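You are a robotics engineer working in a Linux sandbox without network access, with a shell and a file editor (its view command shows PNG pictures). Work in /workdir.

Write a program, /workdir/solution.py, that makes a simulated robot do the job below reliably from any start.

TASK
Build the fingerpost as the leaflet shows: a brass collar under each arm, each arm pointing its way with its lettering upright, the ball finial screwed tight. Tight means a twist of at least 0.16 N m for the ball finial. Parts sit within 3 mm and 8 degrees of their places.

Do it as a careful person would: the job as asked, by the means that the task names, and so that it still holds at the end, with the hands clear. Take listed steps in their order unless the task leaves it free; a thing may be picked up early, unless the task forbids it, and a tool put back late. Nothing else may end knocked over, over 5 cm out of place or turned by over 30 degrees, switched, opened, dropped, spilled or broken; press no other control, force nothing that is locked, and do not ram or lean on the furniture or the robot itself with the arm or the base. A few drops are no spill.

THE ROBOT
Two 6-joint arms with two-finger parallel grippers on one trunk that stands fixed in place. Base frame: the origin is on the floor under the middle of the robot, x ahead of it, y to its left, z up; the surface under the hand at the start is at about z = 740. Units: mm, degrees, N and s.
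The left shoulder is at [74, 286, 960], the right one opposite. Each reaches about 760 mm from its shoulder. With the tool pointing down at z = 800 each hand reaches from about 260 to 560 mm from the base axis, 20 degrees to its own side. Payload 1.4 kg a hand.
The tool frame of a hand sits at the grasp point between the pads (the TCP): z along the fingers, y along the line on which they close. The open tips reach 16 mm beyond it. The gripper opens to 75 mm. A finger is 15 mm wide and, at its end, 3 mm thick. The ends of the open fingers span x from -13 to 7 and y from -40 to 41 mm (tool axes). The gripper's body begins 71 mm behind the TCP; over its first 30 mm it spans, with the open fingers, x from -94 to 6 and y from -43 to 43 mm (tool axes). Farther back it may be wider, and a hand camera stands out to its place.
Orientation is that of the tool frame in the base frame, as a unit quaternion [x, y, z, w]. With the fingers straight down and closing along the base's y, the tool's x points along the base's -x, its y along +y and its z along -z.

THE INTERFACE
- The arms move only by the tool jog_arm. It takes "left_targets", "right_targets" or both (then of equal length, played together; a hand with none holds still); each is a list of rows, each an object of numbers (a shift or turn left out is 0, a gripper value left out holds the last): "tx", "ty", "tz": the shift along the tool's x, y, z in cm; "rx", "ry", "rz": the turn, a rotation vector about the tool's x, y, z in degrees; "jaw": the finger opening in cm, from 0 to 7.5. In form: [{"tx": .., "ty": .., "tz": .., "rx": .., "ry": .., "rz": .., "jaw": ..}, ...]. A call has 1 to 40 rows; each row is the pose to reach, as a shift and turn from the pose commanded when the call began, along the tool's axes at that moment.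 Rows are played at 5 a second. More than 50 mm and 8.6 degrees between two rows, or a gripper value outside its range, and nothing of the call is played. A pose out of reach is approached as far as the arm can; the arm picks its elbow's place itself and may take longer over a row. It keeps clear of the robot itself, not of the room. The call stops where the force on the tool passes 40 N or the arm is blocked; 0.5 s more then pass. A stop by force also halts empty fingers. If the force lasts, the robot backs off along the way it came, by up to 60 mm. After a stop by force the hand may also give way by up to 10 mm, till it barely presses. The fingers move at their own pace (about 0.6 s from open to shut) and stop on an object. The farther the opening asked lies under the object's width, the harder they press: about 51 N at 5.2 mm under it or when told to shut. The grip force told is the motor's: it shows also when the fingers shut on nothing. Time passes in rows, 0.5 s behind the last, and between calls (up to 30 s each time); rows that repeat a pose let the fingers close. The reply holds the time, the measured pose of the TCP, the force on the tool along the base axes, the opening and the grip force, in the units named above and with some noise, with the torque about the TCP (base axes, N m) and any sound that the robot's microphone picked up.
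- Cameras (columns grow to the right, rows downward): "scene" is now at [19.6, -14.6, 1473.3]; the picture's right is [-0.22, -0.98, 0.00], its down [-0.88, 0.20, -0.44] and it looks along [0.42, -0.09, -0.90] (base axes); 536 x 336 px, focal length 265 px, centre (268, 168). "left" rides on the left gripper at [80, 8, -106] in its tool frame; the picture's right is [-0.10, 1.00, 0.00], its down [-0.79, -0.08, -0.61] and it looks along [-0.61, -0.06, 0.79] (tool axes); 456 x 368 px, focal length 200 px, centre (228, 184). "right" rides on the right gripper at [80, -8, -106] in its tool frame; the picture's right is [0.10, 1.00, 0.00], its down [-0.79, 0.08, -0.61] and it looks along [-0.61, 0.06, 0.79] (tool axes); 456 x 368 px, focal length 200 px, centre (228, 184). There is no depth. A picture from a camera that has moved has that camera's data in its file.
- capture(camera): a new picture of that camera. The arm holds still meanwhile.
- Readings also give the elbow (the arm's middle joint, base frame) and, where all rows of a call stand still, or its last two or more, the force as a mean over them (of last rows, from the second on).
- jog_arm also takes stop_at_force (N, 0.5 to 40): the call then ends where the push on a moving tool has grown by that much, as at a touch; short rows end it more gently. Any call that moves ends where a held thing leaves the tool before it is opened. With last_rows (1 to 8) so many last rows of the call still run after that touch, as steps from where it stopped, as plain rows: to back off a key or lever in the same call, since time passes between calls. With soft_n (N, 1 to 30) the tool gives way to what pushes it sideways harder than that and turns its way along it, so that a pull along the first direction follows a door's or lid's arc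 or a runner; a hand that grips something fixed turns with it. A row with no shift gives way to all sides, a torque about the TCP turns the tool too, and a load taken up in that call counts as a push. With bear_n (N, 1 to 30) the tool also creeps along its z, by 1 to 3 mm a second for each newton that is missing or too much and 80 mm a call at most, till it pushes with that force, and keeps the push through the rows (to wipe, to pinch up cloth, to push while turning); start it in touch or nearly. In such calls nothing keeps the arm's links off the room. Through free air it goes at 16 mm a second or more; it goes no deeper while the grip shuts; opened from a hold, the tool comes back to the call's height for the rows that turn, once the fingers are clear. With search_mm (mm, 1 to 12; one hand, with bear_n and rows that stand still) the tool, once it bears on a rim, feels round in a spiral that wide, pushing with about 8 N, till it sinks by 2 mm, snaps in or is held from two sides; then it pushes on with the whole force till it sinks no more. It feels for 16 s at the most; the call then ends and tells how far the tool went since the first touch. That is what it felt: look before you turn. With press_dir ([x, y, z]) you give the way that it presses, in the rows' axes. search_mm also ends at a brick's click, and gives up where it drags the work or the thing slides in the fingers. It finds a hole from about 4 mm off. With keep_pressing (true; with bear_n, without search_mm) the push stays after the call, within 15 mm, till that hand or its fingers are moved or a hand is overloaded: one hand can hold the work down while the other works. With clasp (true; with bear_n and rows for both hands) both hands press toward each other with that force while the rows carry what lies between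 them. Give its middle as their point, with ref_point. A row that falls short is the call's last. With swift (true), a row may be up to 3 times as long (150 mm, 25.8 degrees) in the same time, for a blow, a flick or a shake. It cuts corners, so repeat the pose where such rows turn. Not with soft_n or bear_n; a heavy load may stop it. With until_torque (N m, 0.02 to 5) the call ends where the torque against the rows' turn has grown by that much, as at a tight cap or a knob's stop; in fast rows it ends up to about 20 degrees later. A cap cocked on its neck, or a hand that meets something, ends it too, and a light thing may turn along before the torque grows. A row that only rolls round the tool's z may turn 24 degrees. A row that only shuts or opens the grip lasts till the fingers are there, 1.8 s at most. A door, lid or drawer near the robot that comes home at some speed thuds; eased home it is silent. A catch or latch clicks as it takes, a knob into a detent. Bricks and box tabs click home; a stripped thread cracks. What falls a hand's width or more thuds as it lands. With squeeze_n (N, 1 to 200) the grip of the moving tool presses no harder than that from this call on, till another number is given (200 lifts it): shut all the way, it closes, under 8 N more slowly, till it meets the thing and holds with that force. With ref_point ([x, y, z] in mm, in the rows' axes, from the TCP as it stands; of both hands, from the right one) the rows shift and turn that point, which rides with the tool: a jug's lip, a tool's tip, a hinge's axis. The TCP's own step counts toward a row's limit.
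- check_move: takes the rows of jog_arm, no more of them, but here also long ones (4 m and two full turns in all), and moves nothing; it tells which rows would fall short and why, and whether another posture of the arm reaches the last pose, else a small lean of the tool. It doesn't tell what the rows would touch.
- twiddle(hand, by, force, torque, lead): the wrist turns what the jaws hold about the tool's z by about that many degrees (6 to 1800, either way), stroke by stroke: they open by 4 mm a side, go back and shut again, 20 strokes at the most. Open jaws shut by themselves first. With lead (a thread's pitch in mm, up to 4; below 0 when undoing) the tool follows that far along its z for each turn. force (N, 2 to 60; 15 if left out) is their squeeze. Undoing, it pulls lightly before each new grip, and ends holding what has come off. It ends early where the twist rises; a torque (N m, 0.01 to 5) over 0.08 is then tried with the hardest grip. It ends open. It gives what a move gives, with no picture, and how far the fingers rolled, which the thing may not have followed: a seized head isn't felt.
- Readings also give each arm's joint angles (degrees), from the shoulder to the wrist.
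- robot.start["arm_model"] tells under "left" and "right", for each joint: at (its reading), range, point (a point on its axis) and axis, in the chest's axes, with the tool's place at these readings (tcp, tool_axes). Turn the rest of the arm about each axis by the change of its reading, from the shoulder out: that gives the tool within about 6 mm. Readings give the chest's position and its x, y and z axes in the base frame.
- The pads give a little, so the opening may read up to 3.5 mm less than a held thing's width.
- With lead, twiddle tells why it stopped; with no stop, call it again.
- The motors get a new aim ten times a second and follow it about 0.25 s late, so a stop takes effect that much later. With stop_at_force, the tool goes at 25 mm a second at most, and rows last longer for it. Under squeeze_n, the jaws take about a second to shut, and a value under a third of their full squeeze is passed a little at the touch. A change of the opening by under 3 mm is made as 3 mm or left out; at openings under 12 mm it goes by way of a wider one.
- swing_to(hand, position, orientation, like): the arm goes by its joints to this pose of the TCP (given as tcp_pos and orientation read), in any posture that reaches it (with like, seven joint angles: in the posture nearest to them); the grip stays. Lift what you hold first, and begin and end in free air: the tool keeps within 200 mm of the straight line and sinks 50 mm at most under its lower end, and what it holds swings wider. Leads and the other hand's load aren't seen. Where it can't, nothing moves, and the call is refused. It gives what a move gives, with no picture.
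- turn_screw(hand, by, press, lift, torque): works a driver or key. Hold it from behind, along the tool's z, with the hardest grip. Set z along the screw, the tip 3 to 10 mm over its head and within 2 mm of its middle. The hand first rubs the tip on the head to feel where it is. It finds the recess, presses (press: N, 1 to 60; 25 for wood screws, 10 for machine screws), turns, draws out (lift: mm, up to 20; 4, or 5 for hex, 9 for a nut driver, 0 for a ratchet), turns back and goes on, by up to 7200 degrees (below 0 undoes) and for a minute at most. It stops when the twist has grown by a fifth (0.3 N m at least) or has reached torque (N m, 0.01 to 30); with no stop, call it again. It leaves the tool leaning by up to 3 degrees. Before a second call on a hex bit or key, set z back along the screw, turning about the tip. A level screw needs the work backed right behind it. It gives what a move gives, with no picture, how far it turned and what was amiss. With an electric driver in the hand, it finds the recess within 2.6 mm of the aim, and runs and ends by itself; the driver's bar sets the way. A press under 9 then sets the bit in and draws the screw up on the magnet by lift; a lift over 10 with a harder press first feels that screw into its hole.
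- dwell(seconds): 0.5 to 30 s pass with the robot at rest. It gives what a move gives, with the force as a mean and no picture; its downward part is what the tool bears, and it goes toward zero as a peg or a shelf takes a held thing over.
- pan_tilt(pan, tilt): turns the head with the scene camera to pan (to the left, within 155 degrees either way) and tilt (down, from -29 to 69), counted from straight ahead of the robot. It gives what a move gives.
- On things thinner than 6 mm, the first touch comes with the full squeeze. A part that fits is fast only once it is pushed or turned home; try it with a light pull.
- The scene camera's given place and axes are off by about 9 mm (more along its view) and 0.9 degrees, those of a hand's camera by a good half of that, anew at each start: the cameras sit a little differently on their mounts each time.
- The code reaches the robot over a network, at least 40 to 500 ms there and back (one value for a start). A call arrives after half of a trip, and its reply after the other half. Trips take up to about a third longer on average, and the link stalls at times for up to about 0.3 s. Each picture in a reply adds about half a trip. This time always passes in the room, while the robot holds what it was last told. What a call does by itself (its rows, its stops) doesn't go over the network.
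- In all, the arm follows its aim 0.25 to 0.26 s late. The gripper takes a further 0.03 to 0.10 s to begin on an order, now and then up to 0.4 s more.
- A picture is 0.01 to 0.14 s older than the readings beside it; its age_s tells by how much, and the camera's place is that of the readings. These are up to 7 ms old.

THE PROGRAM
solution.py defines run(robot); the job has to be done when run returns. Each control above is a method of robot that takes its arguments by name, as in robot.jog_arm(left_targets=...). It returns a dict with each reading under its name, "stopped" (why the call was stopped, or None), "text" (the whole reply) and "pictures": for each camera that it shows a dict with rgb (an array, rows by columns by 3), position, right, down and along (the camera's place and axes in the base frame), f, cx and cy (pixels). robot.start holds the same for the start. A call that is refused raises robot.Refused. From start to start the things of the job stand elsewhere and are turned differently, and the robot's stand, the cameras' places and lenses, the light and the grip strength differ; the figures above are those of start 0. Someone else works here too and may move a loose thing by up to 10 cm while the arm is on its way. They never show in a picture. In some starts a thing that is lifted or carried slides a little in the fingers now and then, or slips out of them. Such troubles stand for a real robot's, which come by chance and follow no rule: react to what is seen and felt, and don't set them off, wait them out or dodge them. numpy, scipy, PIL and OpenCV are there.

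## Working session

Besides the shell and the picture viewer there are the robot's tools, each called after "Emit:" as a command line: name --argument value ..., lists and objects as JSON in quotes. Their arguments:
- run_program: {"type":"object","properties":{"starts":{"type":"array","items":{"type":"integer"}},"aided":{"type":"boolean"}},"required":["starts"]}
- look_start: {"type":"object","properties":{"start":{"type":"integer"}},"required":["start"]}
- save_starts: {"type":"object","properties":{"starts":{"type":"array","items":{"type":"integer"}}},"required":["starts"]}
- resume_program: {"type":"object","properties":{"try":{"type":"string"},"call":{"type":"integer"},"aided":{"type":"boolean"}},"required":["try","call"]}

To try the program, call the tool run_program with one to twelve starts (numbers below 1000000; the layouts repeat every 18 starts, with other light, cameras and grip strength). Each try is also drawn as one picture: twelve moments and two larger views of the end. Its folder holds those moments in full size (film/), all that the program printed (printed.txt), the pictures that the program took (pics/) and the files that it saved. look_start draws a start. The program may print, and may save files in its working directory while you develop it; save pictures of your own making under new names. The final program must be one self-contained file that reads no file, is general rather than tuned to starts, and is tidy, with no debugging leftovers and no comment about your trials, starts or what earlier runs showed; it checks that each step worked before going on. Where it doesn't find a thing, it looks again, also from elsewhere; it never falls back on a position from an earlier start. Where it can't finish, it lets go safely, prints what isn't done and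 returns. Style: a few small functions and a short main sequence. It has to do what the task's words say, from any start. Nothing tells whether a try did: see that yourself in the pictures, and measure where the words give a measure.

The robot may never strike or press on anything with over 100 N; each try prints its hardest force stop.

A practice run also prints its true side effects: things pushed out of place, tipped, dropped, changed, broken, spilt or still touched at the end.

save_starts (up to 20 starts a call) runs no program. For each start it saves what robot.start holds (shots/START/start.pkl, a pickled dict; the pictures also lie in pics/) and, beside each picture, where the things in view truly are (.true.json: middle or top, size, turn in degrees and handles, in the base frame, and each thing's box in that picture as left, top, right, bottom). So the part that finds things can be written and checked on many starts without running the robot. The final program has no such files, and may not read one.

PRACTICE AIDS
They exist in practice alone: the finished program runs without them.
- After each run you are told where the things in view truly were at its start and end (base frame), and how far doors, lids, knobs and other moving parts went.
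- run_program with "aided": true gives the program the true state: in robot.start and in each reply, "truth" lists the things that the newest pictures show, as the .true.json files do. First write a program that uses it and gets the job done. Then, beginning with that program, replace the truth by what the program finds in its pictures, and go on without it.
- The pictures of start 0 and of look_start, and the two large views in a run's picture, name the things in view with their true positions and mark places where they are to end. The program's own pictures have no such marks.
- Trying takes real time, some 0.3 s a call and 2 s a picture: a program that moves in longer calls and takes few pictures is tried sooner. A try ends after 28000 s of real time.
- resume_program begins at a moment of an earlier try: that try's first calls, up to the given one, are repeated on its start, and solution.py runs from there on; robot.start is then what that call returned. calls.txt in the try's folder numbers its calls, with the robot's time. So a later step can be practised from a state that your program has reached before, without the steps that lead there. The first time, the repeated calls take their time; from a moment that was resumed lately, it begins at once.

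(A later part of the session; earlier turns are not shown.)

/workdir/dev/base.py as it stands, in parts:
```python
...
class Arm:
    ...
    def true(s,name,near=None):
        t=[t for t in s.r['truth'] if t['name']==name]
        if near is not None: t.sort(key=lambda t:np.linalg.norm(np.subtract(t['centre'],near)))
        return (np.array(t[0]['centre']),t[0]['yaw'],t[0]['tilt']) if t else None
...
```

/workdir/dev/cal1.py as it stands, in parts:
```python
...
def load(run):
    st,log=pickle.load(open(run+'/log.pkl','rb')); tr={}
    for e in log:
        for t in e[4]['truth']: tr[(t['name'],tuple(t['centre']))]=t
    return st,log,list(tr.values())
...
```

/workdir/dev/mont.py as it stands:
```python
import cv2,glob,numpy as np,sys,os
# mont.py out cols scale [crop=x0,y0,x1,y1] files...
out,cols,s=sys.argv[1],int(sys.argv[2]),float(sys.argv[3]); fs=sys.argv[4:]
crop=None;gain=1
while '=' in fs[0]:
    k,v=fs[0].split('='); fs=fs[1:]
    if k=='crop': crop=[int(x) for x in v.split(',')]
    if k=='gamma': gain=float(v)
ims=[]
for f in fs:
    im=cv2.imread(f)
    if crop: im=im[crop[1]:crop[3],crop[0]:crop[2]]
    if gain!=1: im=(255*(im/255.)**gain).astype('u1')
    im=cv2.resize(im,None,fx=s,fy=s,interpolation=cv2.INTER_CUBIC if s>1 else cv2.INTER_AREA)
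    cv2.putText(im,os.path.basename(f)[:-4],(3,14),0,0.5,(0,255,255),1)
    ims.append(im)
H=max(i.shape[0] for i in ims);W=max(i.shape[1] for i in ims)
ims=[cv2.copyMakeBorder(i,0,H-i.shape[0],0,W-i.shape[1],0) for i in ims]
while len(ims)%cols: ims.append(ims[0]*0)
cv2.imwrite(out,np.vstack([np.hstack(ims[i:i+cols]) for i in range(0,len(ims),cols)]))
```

View /tmp/m.png

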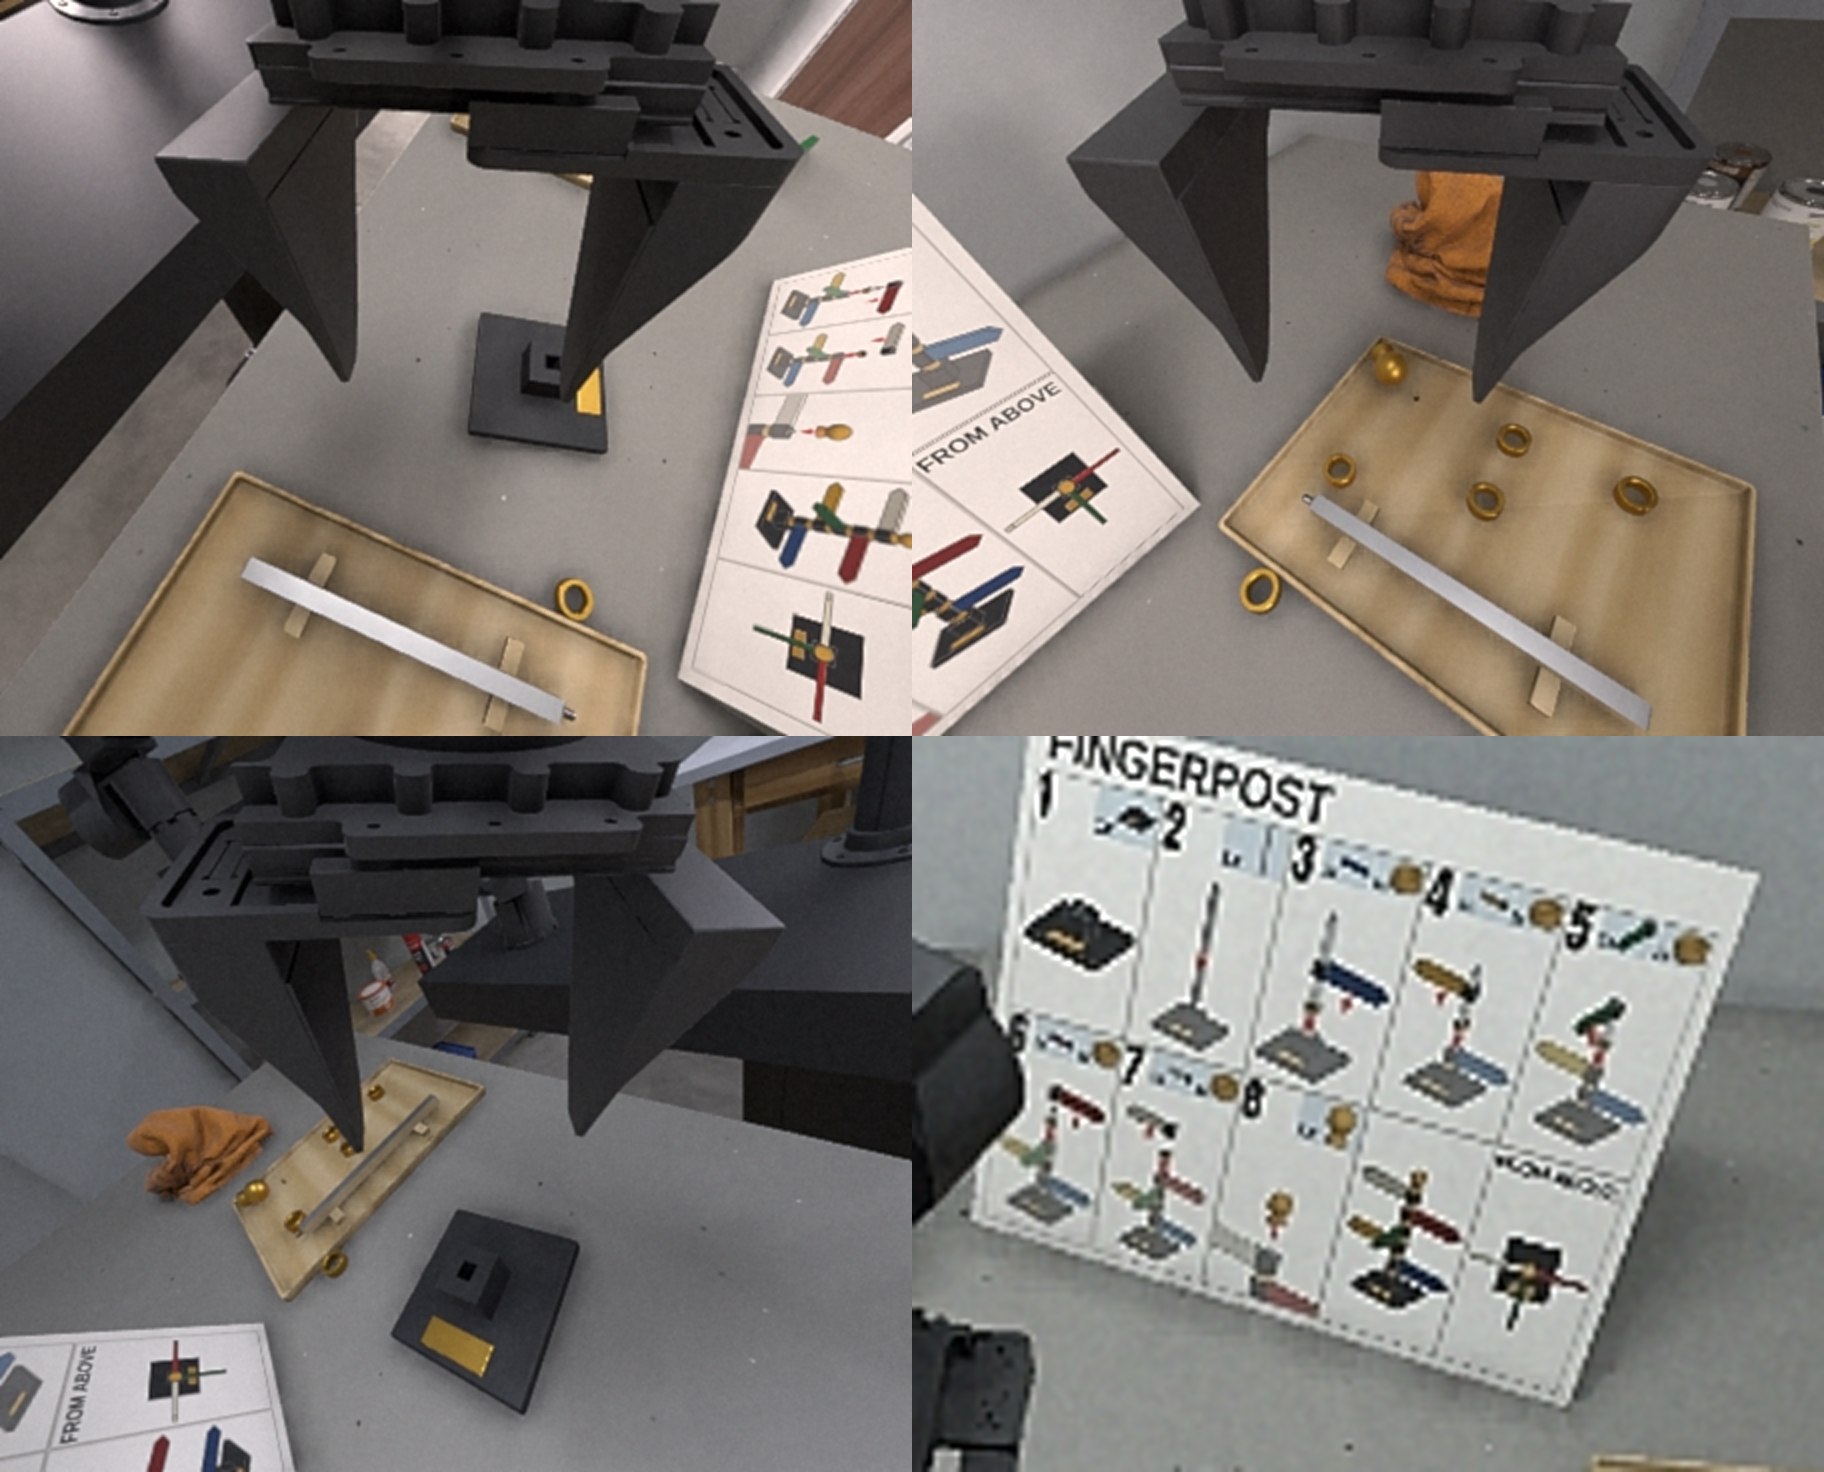

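```bash
mkdir -p /workdir/src; cd /workdir/src; cat > p0_geometry.py <<'E'
"""Builds the fingerpost of the leaflet: post, five collars and arms in turn, ball finial.

The head camera finds the parts; the hand cameras measure them by fitting solid models to their
edges. Poses are 4x4 matrices in millimetres, angles are in degrees.
"""
import cv2
import numpy as np
from numpy.linalg import inv, norm
from scipy.optimize import least_squares
from scipy.spatial import ConvexHull
from scipy.spatial.transform import Rotation

TABLE = 740.0
# The leaflet's arms from the bottom up, with their ways from the foot's brass plate.
ARMS = {'blue': 90, 'yellow': -90, 'green': 0, 'red': 90, 'white': -90}
BOSS, POST_TOP, STUD, TIER = 44, 234, 10, 38
X, Y, Z = np.eye(3)


class Trouble(Exception):
    """A step did not work."""


# ---------------------------------------------------------------- poses

def frame(position=(0, 0, 0), rotation=(0, 0, 0)):
    """Poses from positions and rotation vectors; both may be arrays."""
    position, rotation = np.broadcast_arrays(np.asarray(position, float), np.radians(rotation))
    pose = np.zeros(position.shape[:-1] + (4, 4))
    matrices = Rotation.from_rotvec(rotation.reshape(-1, 3).copy()).as_matrix()
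    pose[..., :3, :3] = matrices.reshape(position.shape + (3,))
    pose[..., :3, 3], pose[..., 3, 3] = position, 1
    return pose


def turn(axis, angle):
    return frame(rotation=np.multiply.outer(angle, axis))


def at(pose):
    return pose[..., :3, 3]


def rotation_of(pose):
    vectors = Rotation.from_matrix(pose[..., :3, :3].reshape(-1, 3, 3)).as_rotvec(degrees=True)
    return vectors.reshape(pose.shape[:-2] + (3,))


def yaw_of(vector):
    return np.degrees(np.arctan2(vector[..., 1], vector[..., 0]))


def apply(pose, points):
    return points @ np.swapaxes(pose[..., :3, :3], -1, -2) + pose[..., None, :3, 3]


def nudged(pose, step):
    """The pose shifted by step[:3] and turned about its own origin by step[3:]."""
    step = np.asarray(step, float)
    return frame(at(pose) + step[..., :3], step[..., 3:]) @ frame(-at(pose)) @ pose


def step_to(start, end):
    return np.concatenate([at(end) - at(start), rotation_of(end @ inv(start))], -1)


def raised(pose, height):
    return frame(np.multiply.outer(height, Z)) @ pose


def products(*factors):
    """Every product of one pose from each factor."""
    poses = np.eye(4)[None]
    for factor in factors:
        poses = (poses[:, None] @ np.reshape(factor, (-1, 4, 4))).reshape(-1, 4, 4)
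    return poses


def grid(*axes):
    return np.stack(np.meshgrid(*axes, indexing='ij'), -1).reshape(-1, len(axes)).astype(float)


DOWN = turn(Y, 180)


# ---------------------------------------------------------------- shapes

class Solid:
    """A convex piece: corners, face planes, and edges with the normals of their two faces."""

    def __init__(self, paint, points):
        hull = ConvexHull(points)
        self.paint, self.corners = paint, hull.points[hull.vertices]
        self.planes = np.unique(hull.equations.round(5), axis=0)
        normals = hull.equations[:, :3]
        self.edges = np.array([[*hull.points[np.delete(face, k)], normals[i], normals[j]]
                               for i, face in enumerate(hull.simplices)
                               for k, j in enumerate(hull.neighbors[i])
                               if i < j and normals[i] @ normals[j] < 0.9999])


def box(paint, xs, ys, zs):
    return Solid(paint, grid(xs, ys, zs))


def square(paint, side, zs):
    return box(paint, (-side / 2, side / 2), (-side / 2, side / 2), zs)


def lathe(paint, profile):
    points = np.array([(1.005 * radius, 0, z) for radius, z in profile])
    return Solid(paint, apply(turn(Z, np.arange(0, 360, 15)), points).reshape(-1, 3))


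def sign_arm(colour):
    blade = np.vstack([grid((12, 116), (-6, 6), (-13, 13)), grid([130], (-6, 6), [0])])
    return [Solid(colour, blade), square('dark', 24, (-13, 13)),
            square('hole', 13, (13, 13.1)), square('hole', 13, (-13.1, -13))]


def fingers(opening):
    """The two fingers in the tool frame, each as its tip and its root."""
    sections = [grid(xs, (opening / 2, opening / 2 + thick), [z]) for xs, thick, z in
                (((-3, 6.5), 3, 15.5), ((-25, 9), 5.5, -15), ((-60, 14), 20, -66))]
    return [Solid('dark', np.vstack(sections[i:i + 2]) * (1, side, 1))
            for i in (0, 1) for side in (1, -1)]


# Origins: under the foot (x to its brass plate), on top of the post's square part, and in the
# middle of a collar, of an arm's hub (x along the blade) and of the finial's ball.
SHAPES = {
    'foot': [square('dark', 120, (0, 12)), box('brass', (28, 48), (-25, 25), (12, 12.3)),
             square('dark', 38, (12, BOSS)), square('hole', 13, (BOSS, BOSS + 0.1))],
    'post': [square('steel', 12, (-220, 0)), lathe('steel', [(3, 0), (3, STUD)])],
    'collar': [lathe('brass', [(13, -6), (13, 6)]), lathe('hole', [(9, 6), (9, 6.1)]),
               lathe('hole', [(9, -6.1), (9, -6)])],
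    'finial': [lathe('brass', [(16 * np.sin(a), 16 * np.cos(a)) for a in np.linspace(0, np.pi, 13)]),
               lathe('brass', [(12, -26), (12, -23), (7, -14)])],
    'tray': [box('wood', (-160, 160), (-115, 115), (0, 4))]
    + [box('wood', (156 * s, 160 * s), (-115, 115), (4, 13)) for s in (1, -1)]
    + [box('wood', (-160, 160), (111 * s, 115 * s), (4, 13)) for s in (1, -1)],
    'rests': [box('wood', (x - 5, x + 5), (-20, 20), (4, 12)) for x in (-75, 75)],
    'leaflet': [Solid('white', np.vstack([grid((0, 193), (-210, 210), [0]), grid([135], (-210, 210), [265])]))],
    **{colour: sign_arm(colour) for colour in ARMS}}
BODY = box('dark', (-94, 14), (-45, 45), (-104, -62))


def corners_of(kind):
    return np.vstack([solid.corners for solid in SHAPES[kind]])


def twins(kind):
    """The turns that leave a part's shape as it is."""
    pitch = {'collar': 15, 'finial': 15, 'post': 90, 'foot': 90}.get(kind, 360)
    return turn(Z, np.arange(0, 360, pitch))


class Thing:
    def __init__(self, kind, pose):
        self.kind, self.pose = kind, pose

    @property
    def middle(self):
        corners = corners_of(self.kind)
        return apply(self.pose, (corners.min(0) + corners.max(0))[None] / 2)[0]


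def hand_spheres(opening):
    """Spheres (x, y, z, radius) that fill the hand, in the tool frame."""
    spheres = [(x, side * (opening / 2 + radius), z, radius) for side in (1, -1)
               for z, back, front, radius in ((14, -2, 5, 1.6), (7, -7, 5.5, 2), (0, -12, 6, 2.3), (-15, -22, 6, 3),
                                              (-30, -31, 5, 5.5), (-44, -38, 4, 8), (-58, -46, 4, 10))
               for x in np.linspace(back, front, 2 + int((front - back) / 13))]
    spheres += [(*p, 22) for p in grid((-72, -42, -12), (-22, 0, 22), [-86])]
    spheres += [(-44, 0, -128, 38), (-44, 0, -166, 40), (22, 0, -114, 11), (44, 0, -114, 11),
                (66, 0, -114, 11), (86, 8, -113, 16), (86, -8, -113, 16)]
    return np.array(spheres)


def part_spheres(kind, pose):
    """Points along a part's edges, as spheres without size."""
    edges = np.vstack([solid.edges for solid in SHAPES[kind]])
    points = np.vstack([np.linspace(a, b, 2 + int(norm(b - a) / 10)) for a, b, _, _ in edges])
    points = points[np.unique(np.floor(points / 8), axis=0, return_index=True)[1]]
    return np.c_[apply(pose, points), np.zeros(len(points))]


def clearance(poses, spheres, things):
    """For each pose, the least gap between the spheres carried by it and the things, up to 60 mm."""
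    points = apply(poses, spheres[:, :3])
    radii = np.broadcast_to(spheres[:, 3], points.shape[:-1])
    gaps = np.full(radii.shape, 60.0)
    for thing in things:
        local = apply(inv(thing.pose), points)
        for solid in SHAPES[thing.kind]:
            outside = np.maximum(solid.corners.min(0) - local, local - solid.corners.max(0))
            bound = norm(np.maximum(outside, 0), axis=-1) - radii
            near = bound < gaps
            depth = (local[near] @ solid.planes[:, :3].T + solid.planes[:, 3]).max(-1) - radii[near]
            gaps[near] = np.minimum(gaps[near], np.where(depth > 0, np.maximum(depth, bound[near]), depth))
    return gaps.min(-1)


def headroom(poses, spheres):
    """For each pose, how far the lowest of its spheres is above the table."""
    return (apply(poses, spheres[:, :3])[..., 2] - spheres[:, 3]).min(-1) - TABLE


# ---------------------------------------------------------------- arm kinematics

UPPER, FORE, WRIST, GRIPPER = 264.0, 252.2, 74.0, np.array([44.2, 0, 166.3])
LINKS = ((Z, 20 * X), (Y, UPPER * Z), (Y, FORE * Z), (Y, WRIST * Z), (X, 0 * Z), (Z, GRIPPER))
LOWEST, HIGHEST = np.array([-100, -35, 0, -74, -88, -118]), np.array([100, 110, 158, 102, 88, 118])


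def link_poses(shoulder, joints):
    """The poses at the ends of the six links; the last is the tool's."""
    poses = [frame(shoulder)]
    for i, (axis, link) in enumerate(LINKS):
        poses.append(poses[-1] @ turn(axis, joints[..., i]) @ frame(link))
    return poses[1:]


def joints_for(shoulder, pose):
    """The joint angles for tool poses, elbow up; the elbow's is negative beyond the reach."""
    wrist = at(pose @ frame(-GRIPPER)) - shoulder
    swing = yaw_of(wrist)
    rest = Rotation.from_matrix((turn(Z, -swing) @ pose)[..., :3, :3].reshape(-1, 3, 3))
    pitch, lean, roll = rest.as_euler('YXZ').T.reshape((3,) + swing.shape)
    out = norm(wrist[..., :2], axis=-1) - 20 - WRIST * np.sin(pitch)
    up = wrist[..., 2] - WRIST * np.cos(pitch)
    cosine = (out ** 2 + up ** 2 - UPPER ** 2 - FORE ** 2) / (2 * UPPER * FORE)
    bend = np.arccos(np.clip(cosine, -1, 1))
    lift = np.arctan2(out, up) - np.arctan2(FORE * np.sin(bend), UPPER + FORE * np.cos(bend))
    return np.degrees(np.stack([np.radians(swing), lift, np.where(cosine > 1, 1 - cosine, bend),
                                pitch % (2 * np.pi) - lift - bend, lean, roll], -1))
E
cd ../dev; cat > t.py <<'E'
import sys; sys.path.insert(0,'../src')
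from p0_geometry import *
import pickle,glob
np.set_printoptions(precision=1,suppress=True,linewidth=200)
d=pickle.load(open('../shots/0/start.pkl','rb'))
for j in d['arm_model']['right']['joints'] if 'joints' in d['arm_model']['right'] else [d['arm_model']['right']]: print(j)
st,log=pickle.load(open('../runs/005_start0/log.pkl','rb'))
for e in log[::6]:
    h=e[0]; r=e[3]; T=frame(r[h+'_tcp_pos'],Rotation.from_quat(r[h+'_orientation']).as_rotvec(degrees=True)); sh=np.array([60,300*(1 if h=='left' else -1),960])
    q=joints_for(sh,T); print(q,r[h+'_joint angles'],step_to(link_poses(sh,q)[-1],T))
E
python t.py
```

```text
{'at': [11.65, 17.66, 0.0, 87.45, 75.0, 89.77, 11.65], 'range': [[-148.0, 173.0], [-88.0, 118.0], [0.0, 0.0], [2.0, 175.0], [-88.0, 88.0], [2.0, 178.0], [-118.0, 118.0]], 'point': [[60.0, -300.0, -40.9], [79.6, -295.9, 0.0], [79.6, -295.9, 0.0], [158.0, -279.8, 251.6], [405.0, -228.9, 245.6], [443.6, -220.9, 171.5], [404.8, -228.8, 136.3]], 'axis': [[0.0, 0.0, 1.0], [-0.2019, 0.9794, 0.0], [0.0, 0.0, 0.0], [-0.2019, 0.9794, 0.0], [-0.2019, 0.9794, 0.0], [-0.9794, -0.2019, 0.002], [-0.0028, 0.0036, -1.0]], 'slides': [False, False, False, False, False, False, False], 'tcp': [360.4, -228.3, 5.4], 'tool_axes': [[-1.0, 0.0, 0.0028], [0.0, 1.0, 0.0036], [-0.0028, 0.0036, -1.0]]}
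[ 3.6 16.4 86.1 71.1 10.9 21.7] [-3.6, 16.4, 0.0, 99.9, 57.3, 79.1, -21.7] [-0.  0. -0. -0.  0.  0.]
[-18.8  36.8  63.1  74.3   8.1  70.8] [18.8, 36.7, 0.0, 77.0, 60.4, 81.9, -70.9] [-0. -0.  0.  0. -0.  0.]
[-7.1 13.2 95.5 61.7 14.2 83. ] [7.1, 13.2, 0.0, 109.3, 48.0, 75.9, -83.1] [ 0. -0. -0. -0. -0. -0.]
[-44.7  22.6  70.2  63.9  12.5  83.5] [44.8, 22.6, 0.0, 84.1, 50.0, 77.6, -83.4] [ 0. -0.  0. -0. -0. -0.]
[17.9 11.  89.8 78.2  7.7 75.7] [17.9, 11.1, 0.0, 103.4, 64.5, 97.7, 75.8] [ 0.  0.  0.  0. -0. -0.]
[35.3 47.5 49.6 65.1 -7.7 17.4] [35.3, 47.5, 0.0, 63.3, 51.4, 82.3, 17.4] [ 0.  0.  0.  0. -0.  0.]
[-11.8  26.4  65.5  84.5   0.4  53.4] [-11.8, 26.5, 0.0, 79.2, 70.8, 90.4, 53.4] [-0.  0. -0.  0.  0. -0.]
[ 26.2   9.1 102.5  63.7  -8.4 -96.2] [26.1, 9.1, 0.0, 116.2, 49.9, 81.6, -96.2] [ 0. -0.  0. -0.  0.  0.]
```

```bash
cd /workdir/dev; cat > truth.py <<'E'
import sys,json,glob,pickle; sys.path.insert(0,'/workdir/src')
from p0_geometry import *
np.set_printoptions(precision=1,suppress=True,linewidth=220)
def thing_of(t):
    n=t['name']; c=np.array(t['centre'],float)
    if t.get('size') is None: return None
    yaw,tilt=t['yaw'],t['tilt']; R=turn(Z,yaw)
    if 'foot' in n: return Thing('foot',frame(c-22*Z)@turn(Z,yaw-90))
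    if n.endswith('sign arm'): return Thing(n.split()[0],frame(c)@R@turn(X,tilt)@frame(-59*X))
    if 'collar' in n and 'tray' not in n: return Thing('collar',frame(c)@R@turn(X,tilt))
    if 'post' in n and 'leaflet' not in n: return Thing('post',frame(c)@R@turn(X,tilt)@frame(105*Z))
    if 'finial' in n: return Thing('finial',frame(c)@R@turn(X,-tilt)@frame(5*Z))
    if 'tray' in n: return Thing('tray',frame([c[0],c[1],740])@turn(Z,yaw+90))
    if 'leaflet' in n: return Thing('leaflet',frame([c[0],c[1],740])@turn(Z,yaw+90)@frame(-96.5*X))
def things_of(ts): return [x for x in map(thing_of,ts) if x]
def layout(s):
    tr={}
    for f in glob.glob(f'/workdir/shots/{s}/pics/*.true.json'):
        for t in json.load(open(f))['things']: tr[(t['name'],tuple(t['centre']))]=t
    return things_of(tr.values())
if __name__=='__main__':
  for s in range(18):
    L=layout(s); g=lambda k:[t for t in L if t.kind==k]
    f=lambda t,ax:'(%d,%d,%d)'%(*at(t.pose)[:2],yaw_of(t.pose[:3,ax]*(1 if ax==0 else -1)))
    print(s,'foot',*[f(t,0) for t in g('foot')],'green',*[f(t,0) for t in g('green')],'fin',*[f(t,2) for t in g('finial')],'leaf',*[f(t,0) for t in g('leaflet')],'trays',*[f(t,0) for t in g('tray')],'collars',*sorted(['(%d,%d)'%tuple(at(t.pose)[:2]) for t in g('collar') if at(t.pose)[2]<748]))
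E
python truth.py
```

```text
0 foot (417,-120,15) green (616,303,59) fin (510,-479,-41) leaf (605,-87,-8) trays (388,-405,0) (379,270,-4) collars (491,-276)
1 foot (416,42,-104) green (508,284,95) fin (664,-218,-169) leaf (601,137,3) trays (388,-305,0) (382,377,-4) collars
2 foot (470,-65,-42) green (597,352,-64) fin (525,-473,161) leaf (624,-196,2) trays (386,-403,0) (388,265,0) collars (402,-232) (483,-226)
3 foot (513,-17,66) green fin (622,-439,-4) leaf trays (479,344,1) (488,-355,0) collars (403,-134) (631,-177)
4 foot (441,95,-62) green (643,221,-108) fin (571,-440,-91) leaf trays (438,-355,0) (442,342,3) collars (438,-193) (507,-142)
5 foot (446,21,-79) green (603,263,-151) fin (579,-341,-100) leaf trays (388,-305,0) (387,369,0) collars (543,-173)
6 foot (520,-58,167) green (688,203,26) fin (758,-327,97) leaf trays (485,-395,-2) (483,229,0) collars
7 foot (479,17,-116) green (672,295,-18) fin (566,-395,40) leaf trays (438,-305,0) (438,365,0) collars (450,-175) (540,-176)
8 foot (442,-6,-4) green (620,259,26) fin (586,-271,166) leaf trays (383,302,-1) (388,-355,0) collars (461,-185)
9 foot (512,-38,-143) green (694,328,26) fin leaf trays (488,315,0) (488,-355,0) collars (551,-167) (632,-220)
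10 foot (374,92,-148) green (685,383,9) fin (748,-256,40) leaf trays (438,-355,0) (438,315,0) collars (457,-183)
11 foot (523,-6,52) green (680,253,-136) fin leaf trays (488,-305,0) (481,354,0) collars (452,-123) (636,-172)
12 foot (586,40,-28) green (602,494,-85) fin (685,-183,6) leaf trays (492,424,5) (488,-255,0) collars (402,-52) (485,-95)
13 foot (533,153,43) green (685,469,136) fin (626,-347,87) leaf trays (488,-255,0) (484,382,4) collars (464,-85)
14 foot (527,150,-177) green (755,394,-106) fin (646,-278,-177) leaf trays (479,435,0) (505,-246,4) collars (513,-57)
15 foot (515,24,87) green (708,486,102) fin (667,-163,-30) leaf trays (435,-265,1) (440,425,-4) collars (374,-80)
16 foot (462,-4,-102) green (546,323,75) fin (590,-337,-46) leaf trays (456,-258,3) (433,419,-10) collars (334,-37) (537,-105)
17 foot (529,-65,-40) green (637,189,-95) fin (638,-308,-134) leaf trays (436,266,1) (438,-405,0) collars (430,-193) (511,-184)
```

```bash
cd /workdir/src; cat > p2_hand.py <<'E'
from p0_geometry import *
# ---------------------------------------------------------------- one arm with its hand

FOREARM = np.array([(0, 0, z, 42) for z in np.linspace(-FORE, 0, 6)] + [(0, 0, 30, 42)])


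def camera_pose(picture):
    axes = np.transpose([picture['right'], picture['down'], picture['along']])
    return frame(picture['position'], Rotation.from_matrix(axes).as_rotvec(degrees=True))


class Hand:
    """An arm, moved in true poses: its readings are corrected by the calibration in `error`."""

    def __init__(self, robot, name):
        self.robot, self.name, self.reading = robot, name, robot.start
        self.side = 1 if name == 'left' else -1
        self.shoulder = np.array([60.0, 300 * self.side, 960])
        self.error = np.zeros(15)  # joint offsets, shift of the shoulder, shift and turn of the camera
        self.mount = inv(self.read_pose) @ camera_pose(robot.start['pictures'][name])
        self.held = None  # a Thing, posed in the tool frame

    def value(self, name):
        return self.reading[f'{self.name}_{name}']

    @property
    def read_pose(self):
        return frame(self.value('tcp_pos'), Rotation.from_quat(self.value('orientation')).as_rotvec(degrees=True))

    @property
    def joints(self):
        return joints_for(self.shoulder, self.read_pose)

    @property
    def pose(self):
        return self.links(self.joints)[-1]

    @property
    def opening(self):
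        return self.value('gripper_width')

    def links(self, joints):
        return link_poses(self.shoulder + self.error[6:9], joints + self.error[:6])

    def joints_for(self, poses):
        return joints_for(self.shoulder + self.error[6:9], poses) - self.error[:6]

    def strain(self, poses):
        """A cost for being near the joints' limits; infinite out of reach."""
        joints = self.joints_for(poses)
        slack = np.minimum(joints - LOWEST, HIGHEST - joints)
        return np.where(slack.min(-1) > 4, np.exp(-np.maximum(slack, 0) / 10).sum(-1), np.inf)

    def gaps(self, joints, things):
        """The room round the hand, its load and the forearm at these joint angles."""
        links, spheres = self.links(joints), hand_spheres(self.opening)
        if self.held:
            spheres = np.vstack([spheres, part_spheres(self.held.kind, self.held.pose)])
        return np.min([clearance(links[5], spheres, things), headroom(links[5], spheres),
                       clearance(links[2], FOREARM, things)], 0)

    def jog(self, rows, **options):
        self.reading = self.robot.jog_arm(**{self.name + '_targets': rows}, **options)
        if self.reading['stopped']:
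            raise Trouble(self.reading['stopped'])

    def jaw(self, opening, squeeze=200):
        self.jog([{'jaw': min(opening, 75) / 10}], squeeze_n=squeeze)

    def path(self, stations, pace=32):
        """Joint angles from here through the stations, one row apart."""
        path = [self.joints]
        for station in stations:
            poses = link_poses(self.shoulder, np.linspace(path[-1], station, 9))[-1]
            steps = step_to(poses[:-1], poses[1:])
            rows = 8 * max(norm(steps[:, :3], axis=1).max() / pace, norm(steps[:, 3:], axis=1).max() / 6.5)
            path += list(np.linspace(path[-1], station, int(rows) + 2)[1:])
        return np.array(path[1:])

    def follow(self, path):
        """Plays joint angles as rows; each call starts from the measured pose, which undoes the sag."""
        for piece in np.array_split(path, 1 + len(path) // 24):
            local = inv(self.read_pose) @ link_poses(self.shoulder, piece)[-1]
            rows = np.c_[at(local) / 10, rotation_of(local)].tolist()
            self.jog([dict(zip(('tx', 'ty', 'tz', 'rx', 'ry', 'rz'), row)) for row in rows])

    def move(self, pose, pace=16):
        """A straight move."""
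        step = step_to(self.pose, pose)
        shares = np.linspace(0, 1, int(norm(step[:3]) / pace) + 2)[1:]
        self.follow(self.path(self.joints_for(nudged(self.pose, np.outer(shares, step)))))

    def settle(self, pose, within=1.0):
        for _ in range(5):
            step = step_to(self.pose, pose)
            if norm(step[:3]) < within and norm(step[3:]) < within:
                break
            self.move(pose)

    def travel(self, pose, things):
        """Goes to a pose through free air, by a detour where the direct way is not clear."""
        start, end = self.joints, self.joints_for(pose)
        wanted = min(18, self.gaps(np.array([start, end]), things).min() - 1)
        random = np.random.default_rng(0)
        routes = [[end]]
        for spread in np.linspace(5, 30, 150):
            shares = np.sort(random.random(1 + int(random.random() < spread / 30)))
            stations = start + np.outer(shares, end - start) + random.normal(0, spread, (len(shares), 6))
            routes.append([*np.clip(stations, LOWEST + 4, HIGHEST - 4), end])
        for route in routes:
            fine = self.path(route, 14)
            if self.gaps(fine, things).min() >= wanted:
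                return self.follow(self.path(route))
        raise Trouble('no free way for the arm')

    def park(self, things):
        home = frame(self.shoulder) @ turn(Z, 45 * self.side) @ frame((310, 0, 25)) @ turn(Y, -12) @ DOWN
        if norm(at(self.pose) - at(home)) > 40:
            self.travel(home, things)
E
cd ..; cat > solution.py <<'E'
import sys; sys.path.insert(0,'/workdir/dev')
from truth import *
from p2_hand import *
def run(robot):
    L,R=Hand(robot,'left'),Hand(robot,'right'); log=[]
    R.park([]); L.park([]); robot.pan_tilt(pan=0,tilt=52)
    c=robot.capture(camera='scene'); log.append(('scene',None,None,c)); W=things_of(c['truth'])
    rng=np.random.default_rng(int(abs(sum(robot.start['left_tcp_pos']))*10))
    def shot(h,tag): log.append((h.name,tag,dict(h.reading,truth=None),robot.capture(camera=h.name)))
    def best(h,P,cost,room):
        cost=cost+h.strain(P)
        for i in np.argsort(cost):
            if not np.isfinite(cost[i]): return None
            if h.gaps(h.joints_for(P[i:i+1]),W)[0]>room: return P[i]
    for h in (R,L):
        foot=[t for t in W if t.kind=='foot'][0]; rad=yaw_of(at(foot.pose)-h.shoulder)
        for az,lean,p in ((0,15,(30,0,130)),(50,5,(30,0,100)),(60,35,(50,0,110)),(0,40,(50,0,90)),(-60,35,(50,0,110)),(-50,5,(30,0,100)),(0,-10,(40,0,170)),(0,30,(80,0,220))):
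            g=grid(np.arange(-90,91,10),np.arange(-20,51,5))
            P=frame(at(foot.pose)+25*Z)@turn(Z,rad+g[:,0])@turn(Y,-g[:,1])@DOWN@frame(-np.array(p))
            T=best(h,P,abs(g[:,0]-az)/20+abs(g[:,1]-lean)/10,25)
            if T is not None: h.travel(T,W); shot(h,('cal',foot))
        for t in W:
            if t.kind in ('foot','tray','leaflet') or (t.kind in ARMS)!=(h is L): continue
            for p,l0,jaw in (((30,0,100),10,75),((0,0,45),30,46)):
                g=grid(np.arange(-180,180,10),np.arange(0,51,5)); m=t.middle+np.r_[rng.normal(0,6 if jaw==75 else 1,2),0]
                if jaw<75 and t.kind in ARMS: m=at(t.pose)
                P=frame(m)@turn(Z,g[:,0])@turn(Y,-g[:,1])@DOWN@frame(-np.array(p))
                cost=abs(g[:,1]-l0)/10+abs((g[:,0]-yaw_of(m-h.shoulder)+180)%360-180)/90
                if jaw<75 and t.kind in ARMS: cost=cost+3*abs(np.sin(np.radians(g[:,0]-yaw_of(t.pose[:3,0]))))
                T=best(h,P,cost,12)
                if T is None: print('no view',t.kind,jaw); continue
                h.jaw(jaw)
                try: h.travel(T,W)
                except Trouble as e: print(t.kind,e); continue
                h.settle(T,3); shot(h,('look' if jaw==75 else 'near',t))
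        h.jaw(75); h.park(W)
    log.append(('scene',None,None,robot.capture(camera='scene')))
    pickle.dump((robot.start,log),open('log.pkl','wb'))
E
```

```text
(no output)
```

Emit:
run_program --starts '[1,3,6,14]' --aided true

```text
start 1: the program ran to its end; ended at 184 s after 128 calls; force stops 0; side effects: none; picture: runs/016_start1/film.png
truly, at the start (base frame, mm): iron signpost foot middle [416.0, 42.0, 762.0], turned -14.0 degrees; square post middle [388.0, -240.0, 758.0], turned 90.0 degrees; brass collar middle [286.0, -299.0, 750.0], turned 2.0 degrees; blue sign arm middle [440.0, 374.0, 757.0], turned -94.0 degrees; brass collar middle [298.0, -370.0, 750.0], turned 90.0 degrees; yellow sign arm middle [267.0, 386.0, 757.0], turned -94.0 degrees; brass collar middle [388.0, -310.0, 750.0], turned 90.0 degrees; green sign arm middle [503.0, 343.0, 757.0], turned 95.0 degrees; brass collar middle [388.0, -370.0, 750.0], turned 90.0 degrees; red sign arm middle [325.0, 382.0, 757.0], turned -94.0 degrees; brass collar middle [341.0, -296.0, 750.0], turned -21.0 degrees; white sign arm middle [383.0, 378.0, 757.0], turned -94.0 degrees; ball finial middle [660.0, -219.0, 755.0], turned -79.0 degrees; collar tray middle [388.0, -305.0, 746.0], turned -90.0 degrees; sign arm tray middle [382.0, 377.0, 746.0], turned -94.0 degrees; fingerpost leaflet middle [698.0, 143.0, 873.0], turned -87.0 degrees
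truly, at the end (base frame, mm): iron signpost foot middle [416.0, 42.0, 762.0], turned -14.0 degrees; square post middle [388.0, -240.0, 758.0], turned 90.0 degrees; brass collar middle [286.0, -299.0, 750.0], turned 2.0 degrees; blue sign arm middle [440.0, 374.0, 757.0], turned -94.0 degrees; brass collar middle [298.0, -370.0, 750.0], turned 90.0 degrees; yellow sign arm middle [267.0, 386.0, 757.0], turned -94.0 degrees; brass collar middle [388.0, -310.0, 750.0], turned 90.0 degrees; green sign arm middle [503.0, 343.0, 757.0], turned 95.0 degrees; brass collar middle [388.0, -370.0, 750.0], turned 90.0 degrees; red sign arm middle [325.0, 382.0, 757.0], turned -94.0 degrees; brass collar middle [341.0, -296.0, 750.0], turned -21.0 degrees; white sign arm middle [383.0, 378.0, 757.0], turned -94.0 degrees; ball finial middle [660.0, -219.0, 755.0], turned -79.0 degrees; sign arm tray middle [382.0, 377.0, 746.0], turned -94.0 degrees; collar tray middle [388.0, -305.0, 746.0], turned -90.0 degrees; orange t-shirt middle [547.0, -590.0, 775.0], its own corners (two of the hem, then the upper outer ends) [[466.0, -585.0, 742.0], [542.0, -567.0, 741.0], [563.0, -688.0, 741.0], [486.0, -517.0, 743.0]], the middle of its top edge [639.0, -643.0, 742.0], 17% lying open

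start 3: the program ran to its end; ended at 167 s after 130 calls; force stops 0; side effects: none; picture: runs/016_start3/film.png
truly, at the start (base frame, mm): iron signpost foot middle [513.0, -17.0, 762.0], turned 157.0 degrees; square post middle [488.0, -290.0, 758.0], turned 90.0 degrees; brass collar middle [631.0, -177.0, 746.0], turned 46.0 degrees; blue sign arm middle [537.0, 346.0, 757.0], turned -89.0 degrees; brass collar middle [398.0, -420.0, 750.0], turned 90.0 degrees; yellow sign arm middle [363.0, 343.0, 757.0], turned -89.0 degrees; brass collar middle [488.0, -360.0, 750.0], turned 90.0 degrees; brass collar middle [488.0, -420.0, 750.0], turned 90.0 degrees; red sign arm middle [421.0, 344.0, 757.0], turned -89.0 degrees; brass collar middle [403.0, -134.0, 746.0], turned 63.0 degrees; white sign arm middle [479.0, 345.0, 757.0], turned -89.0 degrees; ball finial middle [627.0, -440.0, 759.0], turned 85.0 degrees; sign arm tray middle [479.0, 344.0, 746.0], turned -89.0 degrees; collar tray middle [488.0, -355.0, 746.0], turned -90.0 degrees
truly, at the end (base frame, mm): iron signpost foot middle [513.0, -17.0, 762.0], turned 157.0 degrees; square post middle [488.0, -290.0, 758.0], turned 90.0 degrees; blue sign arm middle [537.0, 346.0, 757.0], turned -89.0 degrees; brass collar middle [398.0, -420.0, 750.0], turned 90.0 degrees; yellow sign arm middle [363.0, 343.0, 757.0], turned -89.0 degrees; brass collar middle [488.0, -360.0, 750.0], turned 90.0 degrees; green sign arm middle [805.0, 313.0, 753.0], turned 14.0 degrees; brass collar middle [488.0, -420.0, 750.0], turned 90.0 degrees; red sign arm middle [421.0, 344.0, 757.0], turned -89.0 degrees; brass collar middle [403.0, -134.0, 746.0], turned 63.0 degrees; white sign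 arm middle [479.0, 345.0, 757.0], turned -89.0 degrees; ball finial middle [627.0, -440.0, 759.0], turned 85.0 degrees; sign arm tray middle [479.0, 344.0, 746.0], turned -89.0 degrees; collar tray middle [488.0, -355.0, 746.0], turned -90.0 degrees; orange t-shirt middle [647.0, -640.0, 775.0], its own corners (two of the hem, then the upper outer ends) [[566.0, -635.0, 742.0], [642.0, -617.0, 741.0], [663.0, -738.0, 741.0], [586.0, -567.0, 743.0]], the middle of its top edge [739.0, -693.0, 742.0], 17% lying open
no view green 75

start 6: the program ran to its end; ended at 150 s after 125 calls; force stops 0; side effects: none; picture: runs/016_start6/film.png
truly, at the start (base frame, mm): iron signpost foot middle [520.0, -58.0, 762.0], turned -103.0 degrees; square post middle [488.0, -330.0, 758.0], turned 88.0 degrees; blue sign arm middle [541.0, 231.0, 757.0], turned -90.0 degrees; brass collar middle [393.0, -456.0, 750.0], turned 88.0 degrees; yellow sign arm middle [367.0, 229.0, 757.0], turned -90.0 degrees; brass collar middle [485.0, -400.0, 750.0], turned 88.0 degrees; green sign arm middle [742.0, 229.0, 753.0], turned 26.0 degrees; brass collar middle [483.0, -460.0, 750.0], turned 88.0 degrees; red sign arm middle [425.0, 230.0, 757.0], turned -90.0 degrees; brass collar middle [594.0, -388.0, 750.0], turned 105.0 degrees; white sign arm middle [483.0, 230.0, 757.0], turned -90.0 degrees; ball finial middle [758.0, -323.0, 755.0], turned -173.0 degrees; collar tray middle [485.0, -395.0, 746.0], turned -92.0 degrees; sign arm tray middle [483.0, 229.0, 746.0], turned -90.0 degrees
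truly, at the end (base frame, mm): iron signpost foot middle [520.0, -58.0, 762.0], turned -103.0 degrees; square post middle [488.0, -330.0, 758.0], turned 88.0 degrees; blue sign arm middle [541.0, 231.0, 757.0], turned -90.0 degrees; brass collar middle [393.0, -456.0, 750.0], turned 88.0 degrees; yellow sign arm middle [367.0, 229.0, 757.0], turned -90.0 degrees; brass collar middle [485.0, -400.0, 750.0], turned 88.0 degrees; green sign arm middle [742.0, 229.0, 753.0], turned 26.0 degrees; brass collar middle [483.0, -460.0, 750.0], turned 88.0 degrees; red sign arm middle [425.0, 230.0, 757.0], turned -90.0 degrees; brass collar middle [594.0, -388.0, 750.0], turned 105.0 degrees; white sign arm middle [483.0, 230.0, 757.0], turned -90.0 degrees; ball finial middle [758.0, -323.0, 755.0], turned -173.0 degrees; collar tray middle [485.0, -395.0, 746.0], turned -92.0 degrees; sign arm tray middle [483.0, 229.0, 746.0], turned -90.0 degrees

start 14: the program ran to its end; ended at 145 s after 132 calls; force stops 0; side effects: none; picture: runs/016_start14/film.png
truly, at the start (base frame, mm): iron signpost foot middle [527.0, 150.0, 762.0], turned -87.0 degrees; square post middle [501.0, -181.0, 758.0], turned 94.0 degrees; brass collar middle [643.0, -163.0, 750.0], turned 171.0 degrees; blue sign arm middle [537.0, 436.0, 757.0], turned -90.0 degrees; brass collar middle [420.0, -317.0, 750.0], turned 94.0 degrees; yellow sign arm middle [363.0, 436.0, 757.0], turned -90.0 degrees; brass collar middle [506.0, -251.0, 750.0], turned 94.0 degrees; green sign arm middle [738.0, 338.0, 753.0], turned -107.0 degrees; brass collar middle [510.0, -311.0, 750.0], turned 94.0 degrees; red sign arm middle [421.0, 436.0, 757.0], turned -90.0 degrees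; brass collar middle [513.0, -57.0, 746.0], turned -13.0 degrees; white sign arm middle [479.0, 436.0, 757.0], turned -90.0 degrees; ball finial middle [642.0, -279.0, 759.0], turned -87.0 degrees; sign arm tray middle [479.0, 435.0, 746.0], turned -90.0 degrees; collar tray middle [505.0, -246.0, 746.0], turned -86.0 degrees; orange t-shirt middle [647.0, -540.0, 775.0], its own corners (two of the hem, then the upper outer ends) [[567.0, -535.0, 742.0], [642.0, -517.0, 741.0], [664.0, -638.0, 741.0], [586.0, -467.0, 743.0]], the middle of its top edge [739.0, -592.0, 742.0], 17% lying open
truly, at the end (base frame, mm): iron signpost foot middle [527.0, 150.0, 762.0], turned -87.0 degrees; square post middle [501.0, -181.0, 758.0], turned 94.0 degrees; blue sign arm middle [537.0, 436.0, 757.0], turned -90.0 degrees; brass collar middle [420.0, -317.0, 750.0], turned 94.0 degrees; yellow sign arm middle [363.0, 436.0, 757.0], turned -90.0 degrees; brass collar middle [506.0, -251.0, 750.0], turned 94.0 degrees; green sign arm middle [738.0, 338.0, 753.0], turned -107.0 degrees; brass collar middle [510.0, -311.0, 750.0], turned 94.0 degrees; red sign arm middle [421.0, 436.0, 757.0], turned -90.0 degrees; brass collar middle [446.0, -12.0, 746.0], turned -8.0 degrees; white sign arm middle [479.0, 436.0, 757.0], turned -90.0 degrees; ball finial middle [642.0, -279.0, 759.0], turned -87.0 degrees; sign arm tray middle [479.0, 435.0, 746.0], turned -90.0 degrees; orange t-shirt middle [647.0, -540.0, 775.0], its own corners (two of the hem, then the upper outer ends) [[567.0, -535.0, 742.0], [642.0, -517.0, 741.0], [664.0, -638.0, 741.0], [586.0, -467.0, 743.0]], the middle of its top edge [739.0, -592.0, 742.0], 17% lying open; collar tray middle [505.0, -246.0,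 746.0], turned -86.0 degrees
```

```bash
cd /workdir; python dev/mont.py /tmp/m.png 2 1.7 $(for s in 1 3 6 14; do ls runs/016_start$s/pics/*scene.png | sed -n 2p; done); ls runs/016_start1/pics/*scene.png
```

```text
runs/016_start1/pics/000_scene.png
runs/016_start1/pics/005_scene.png
runs/016_start1/pics/154_scene.png
```

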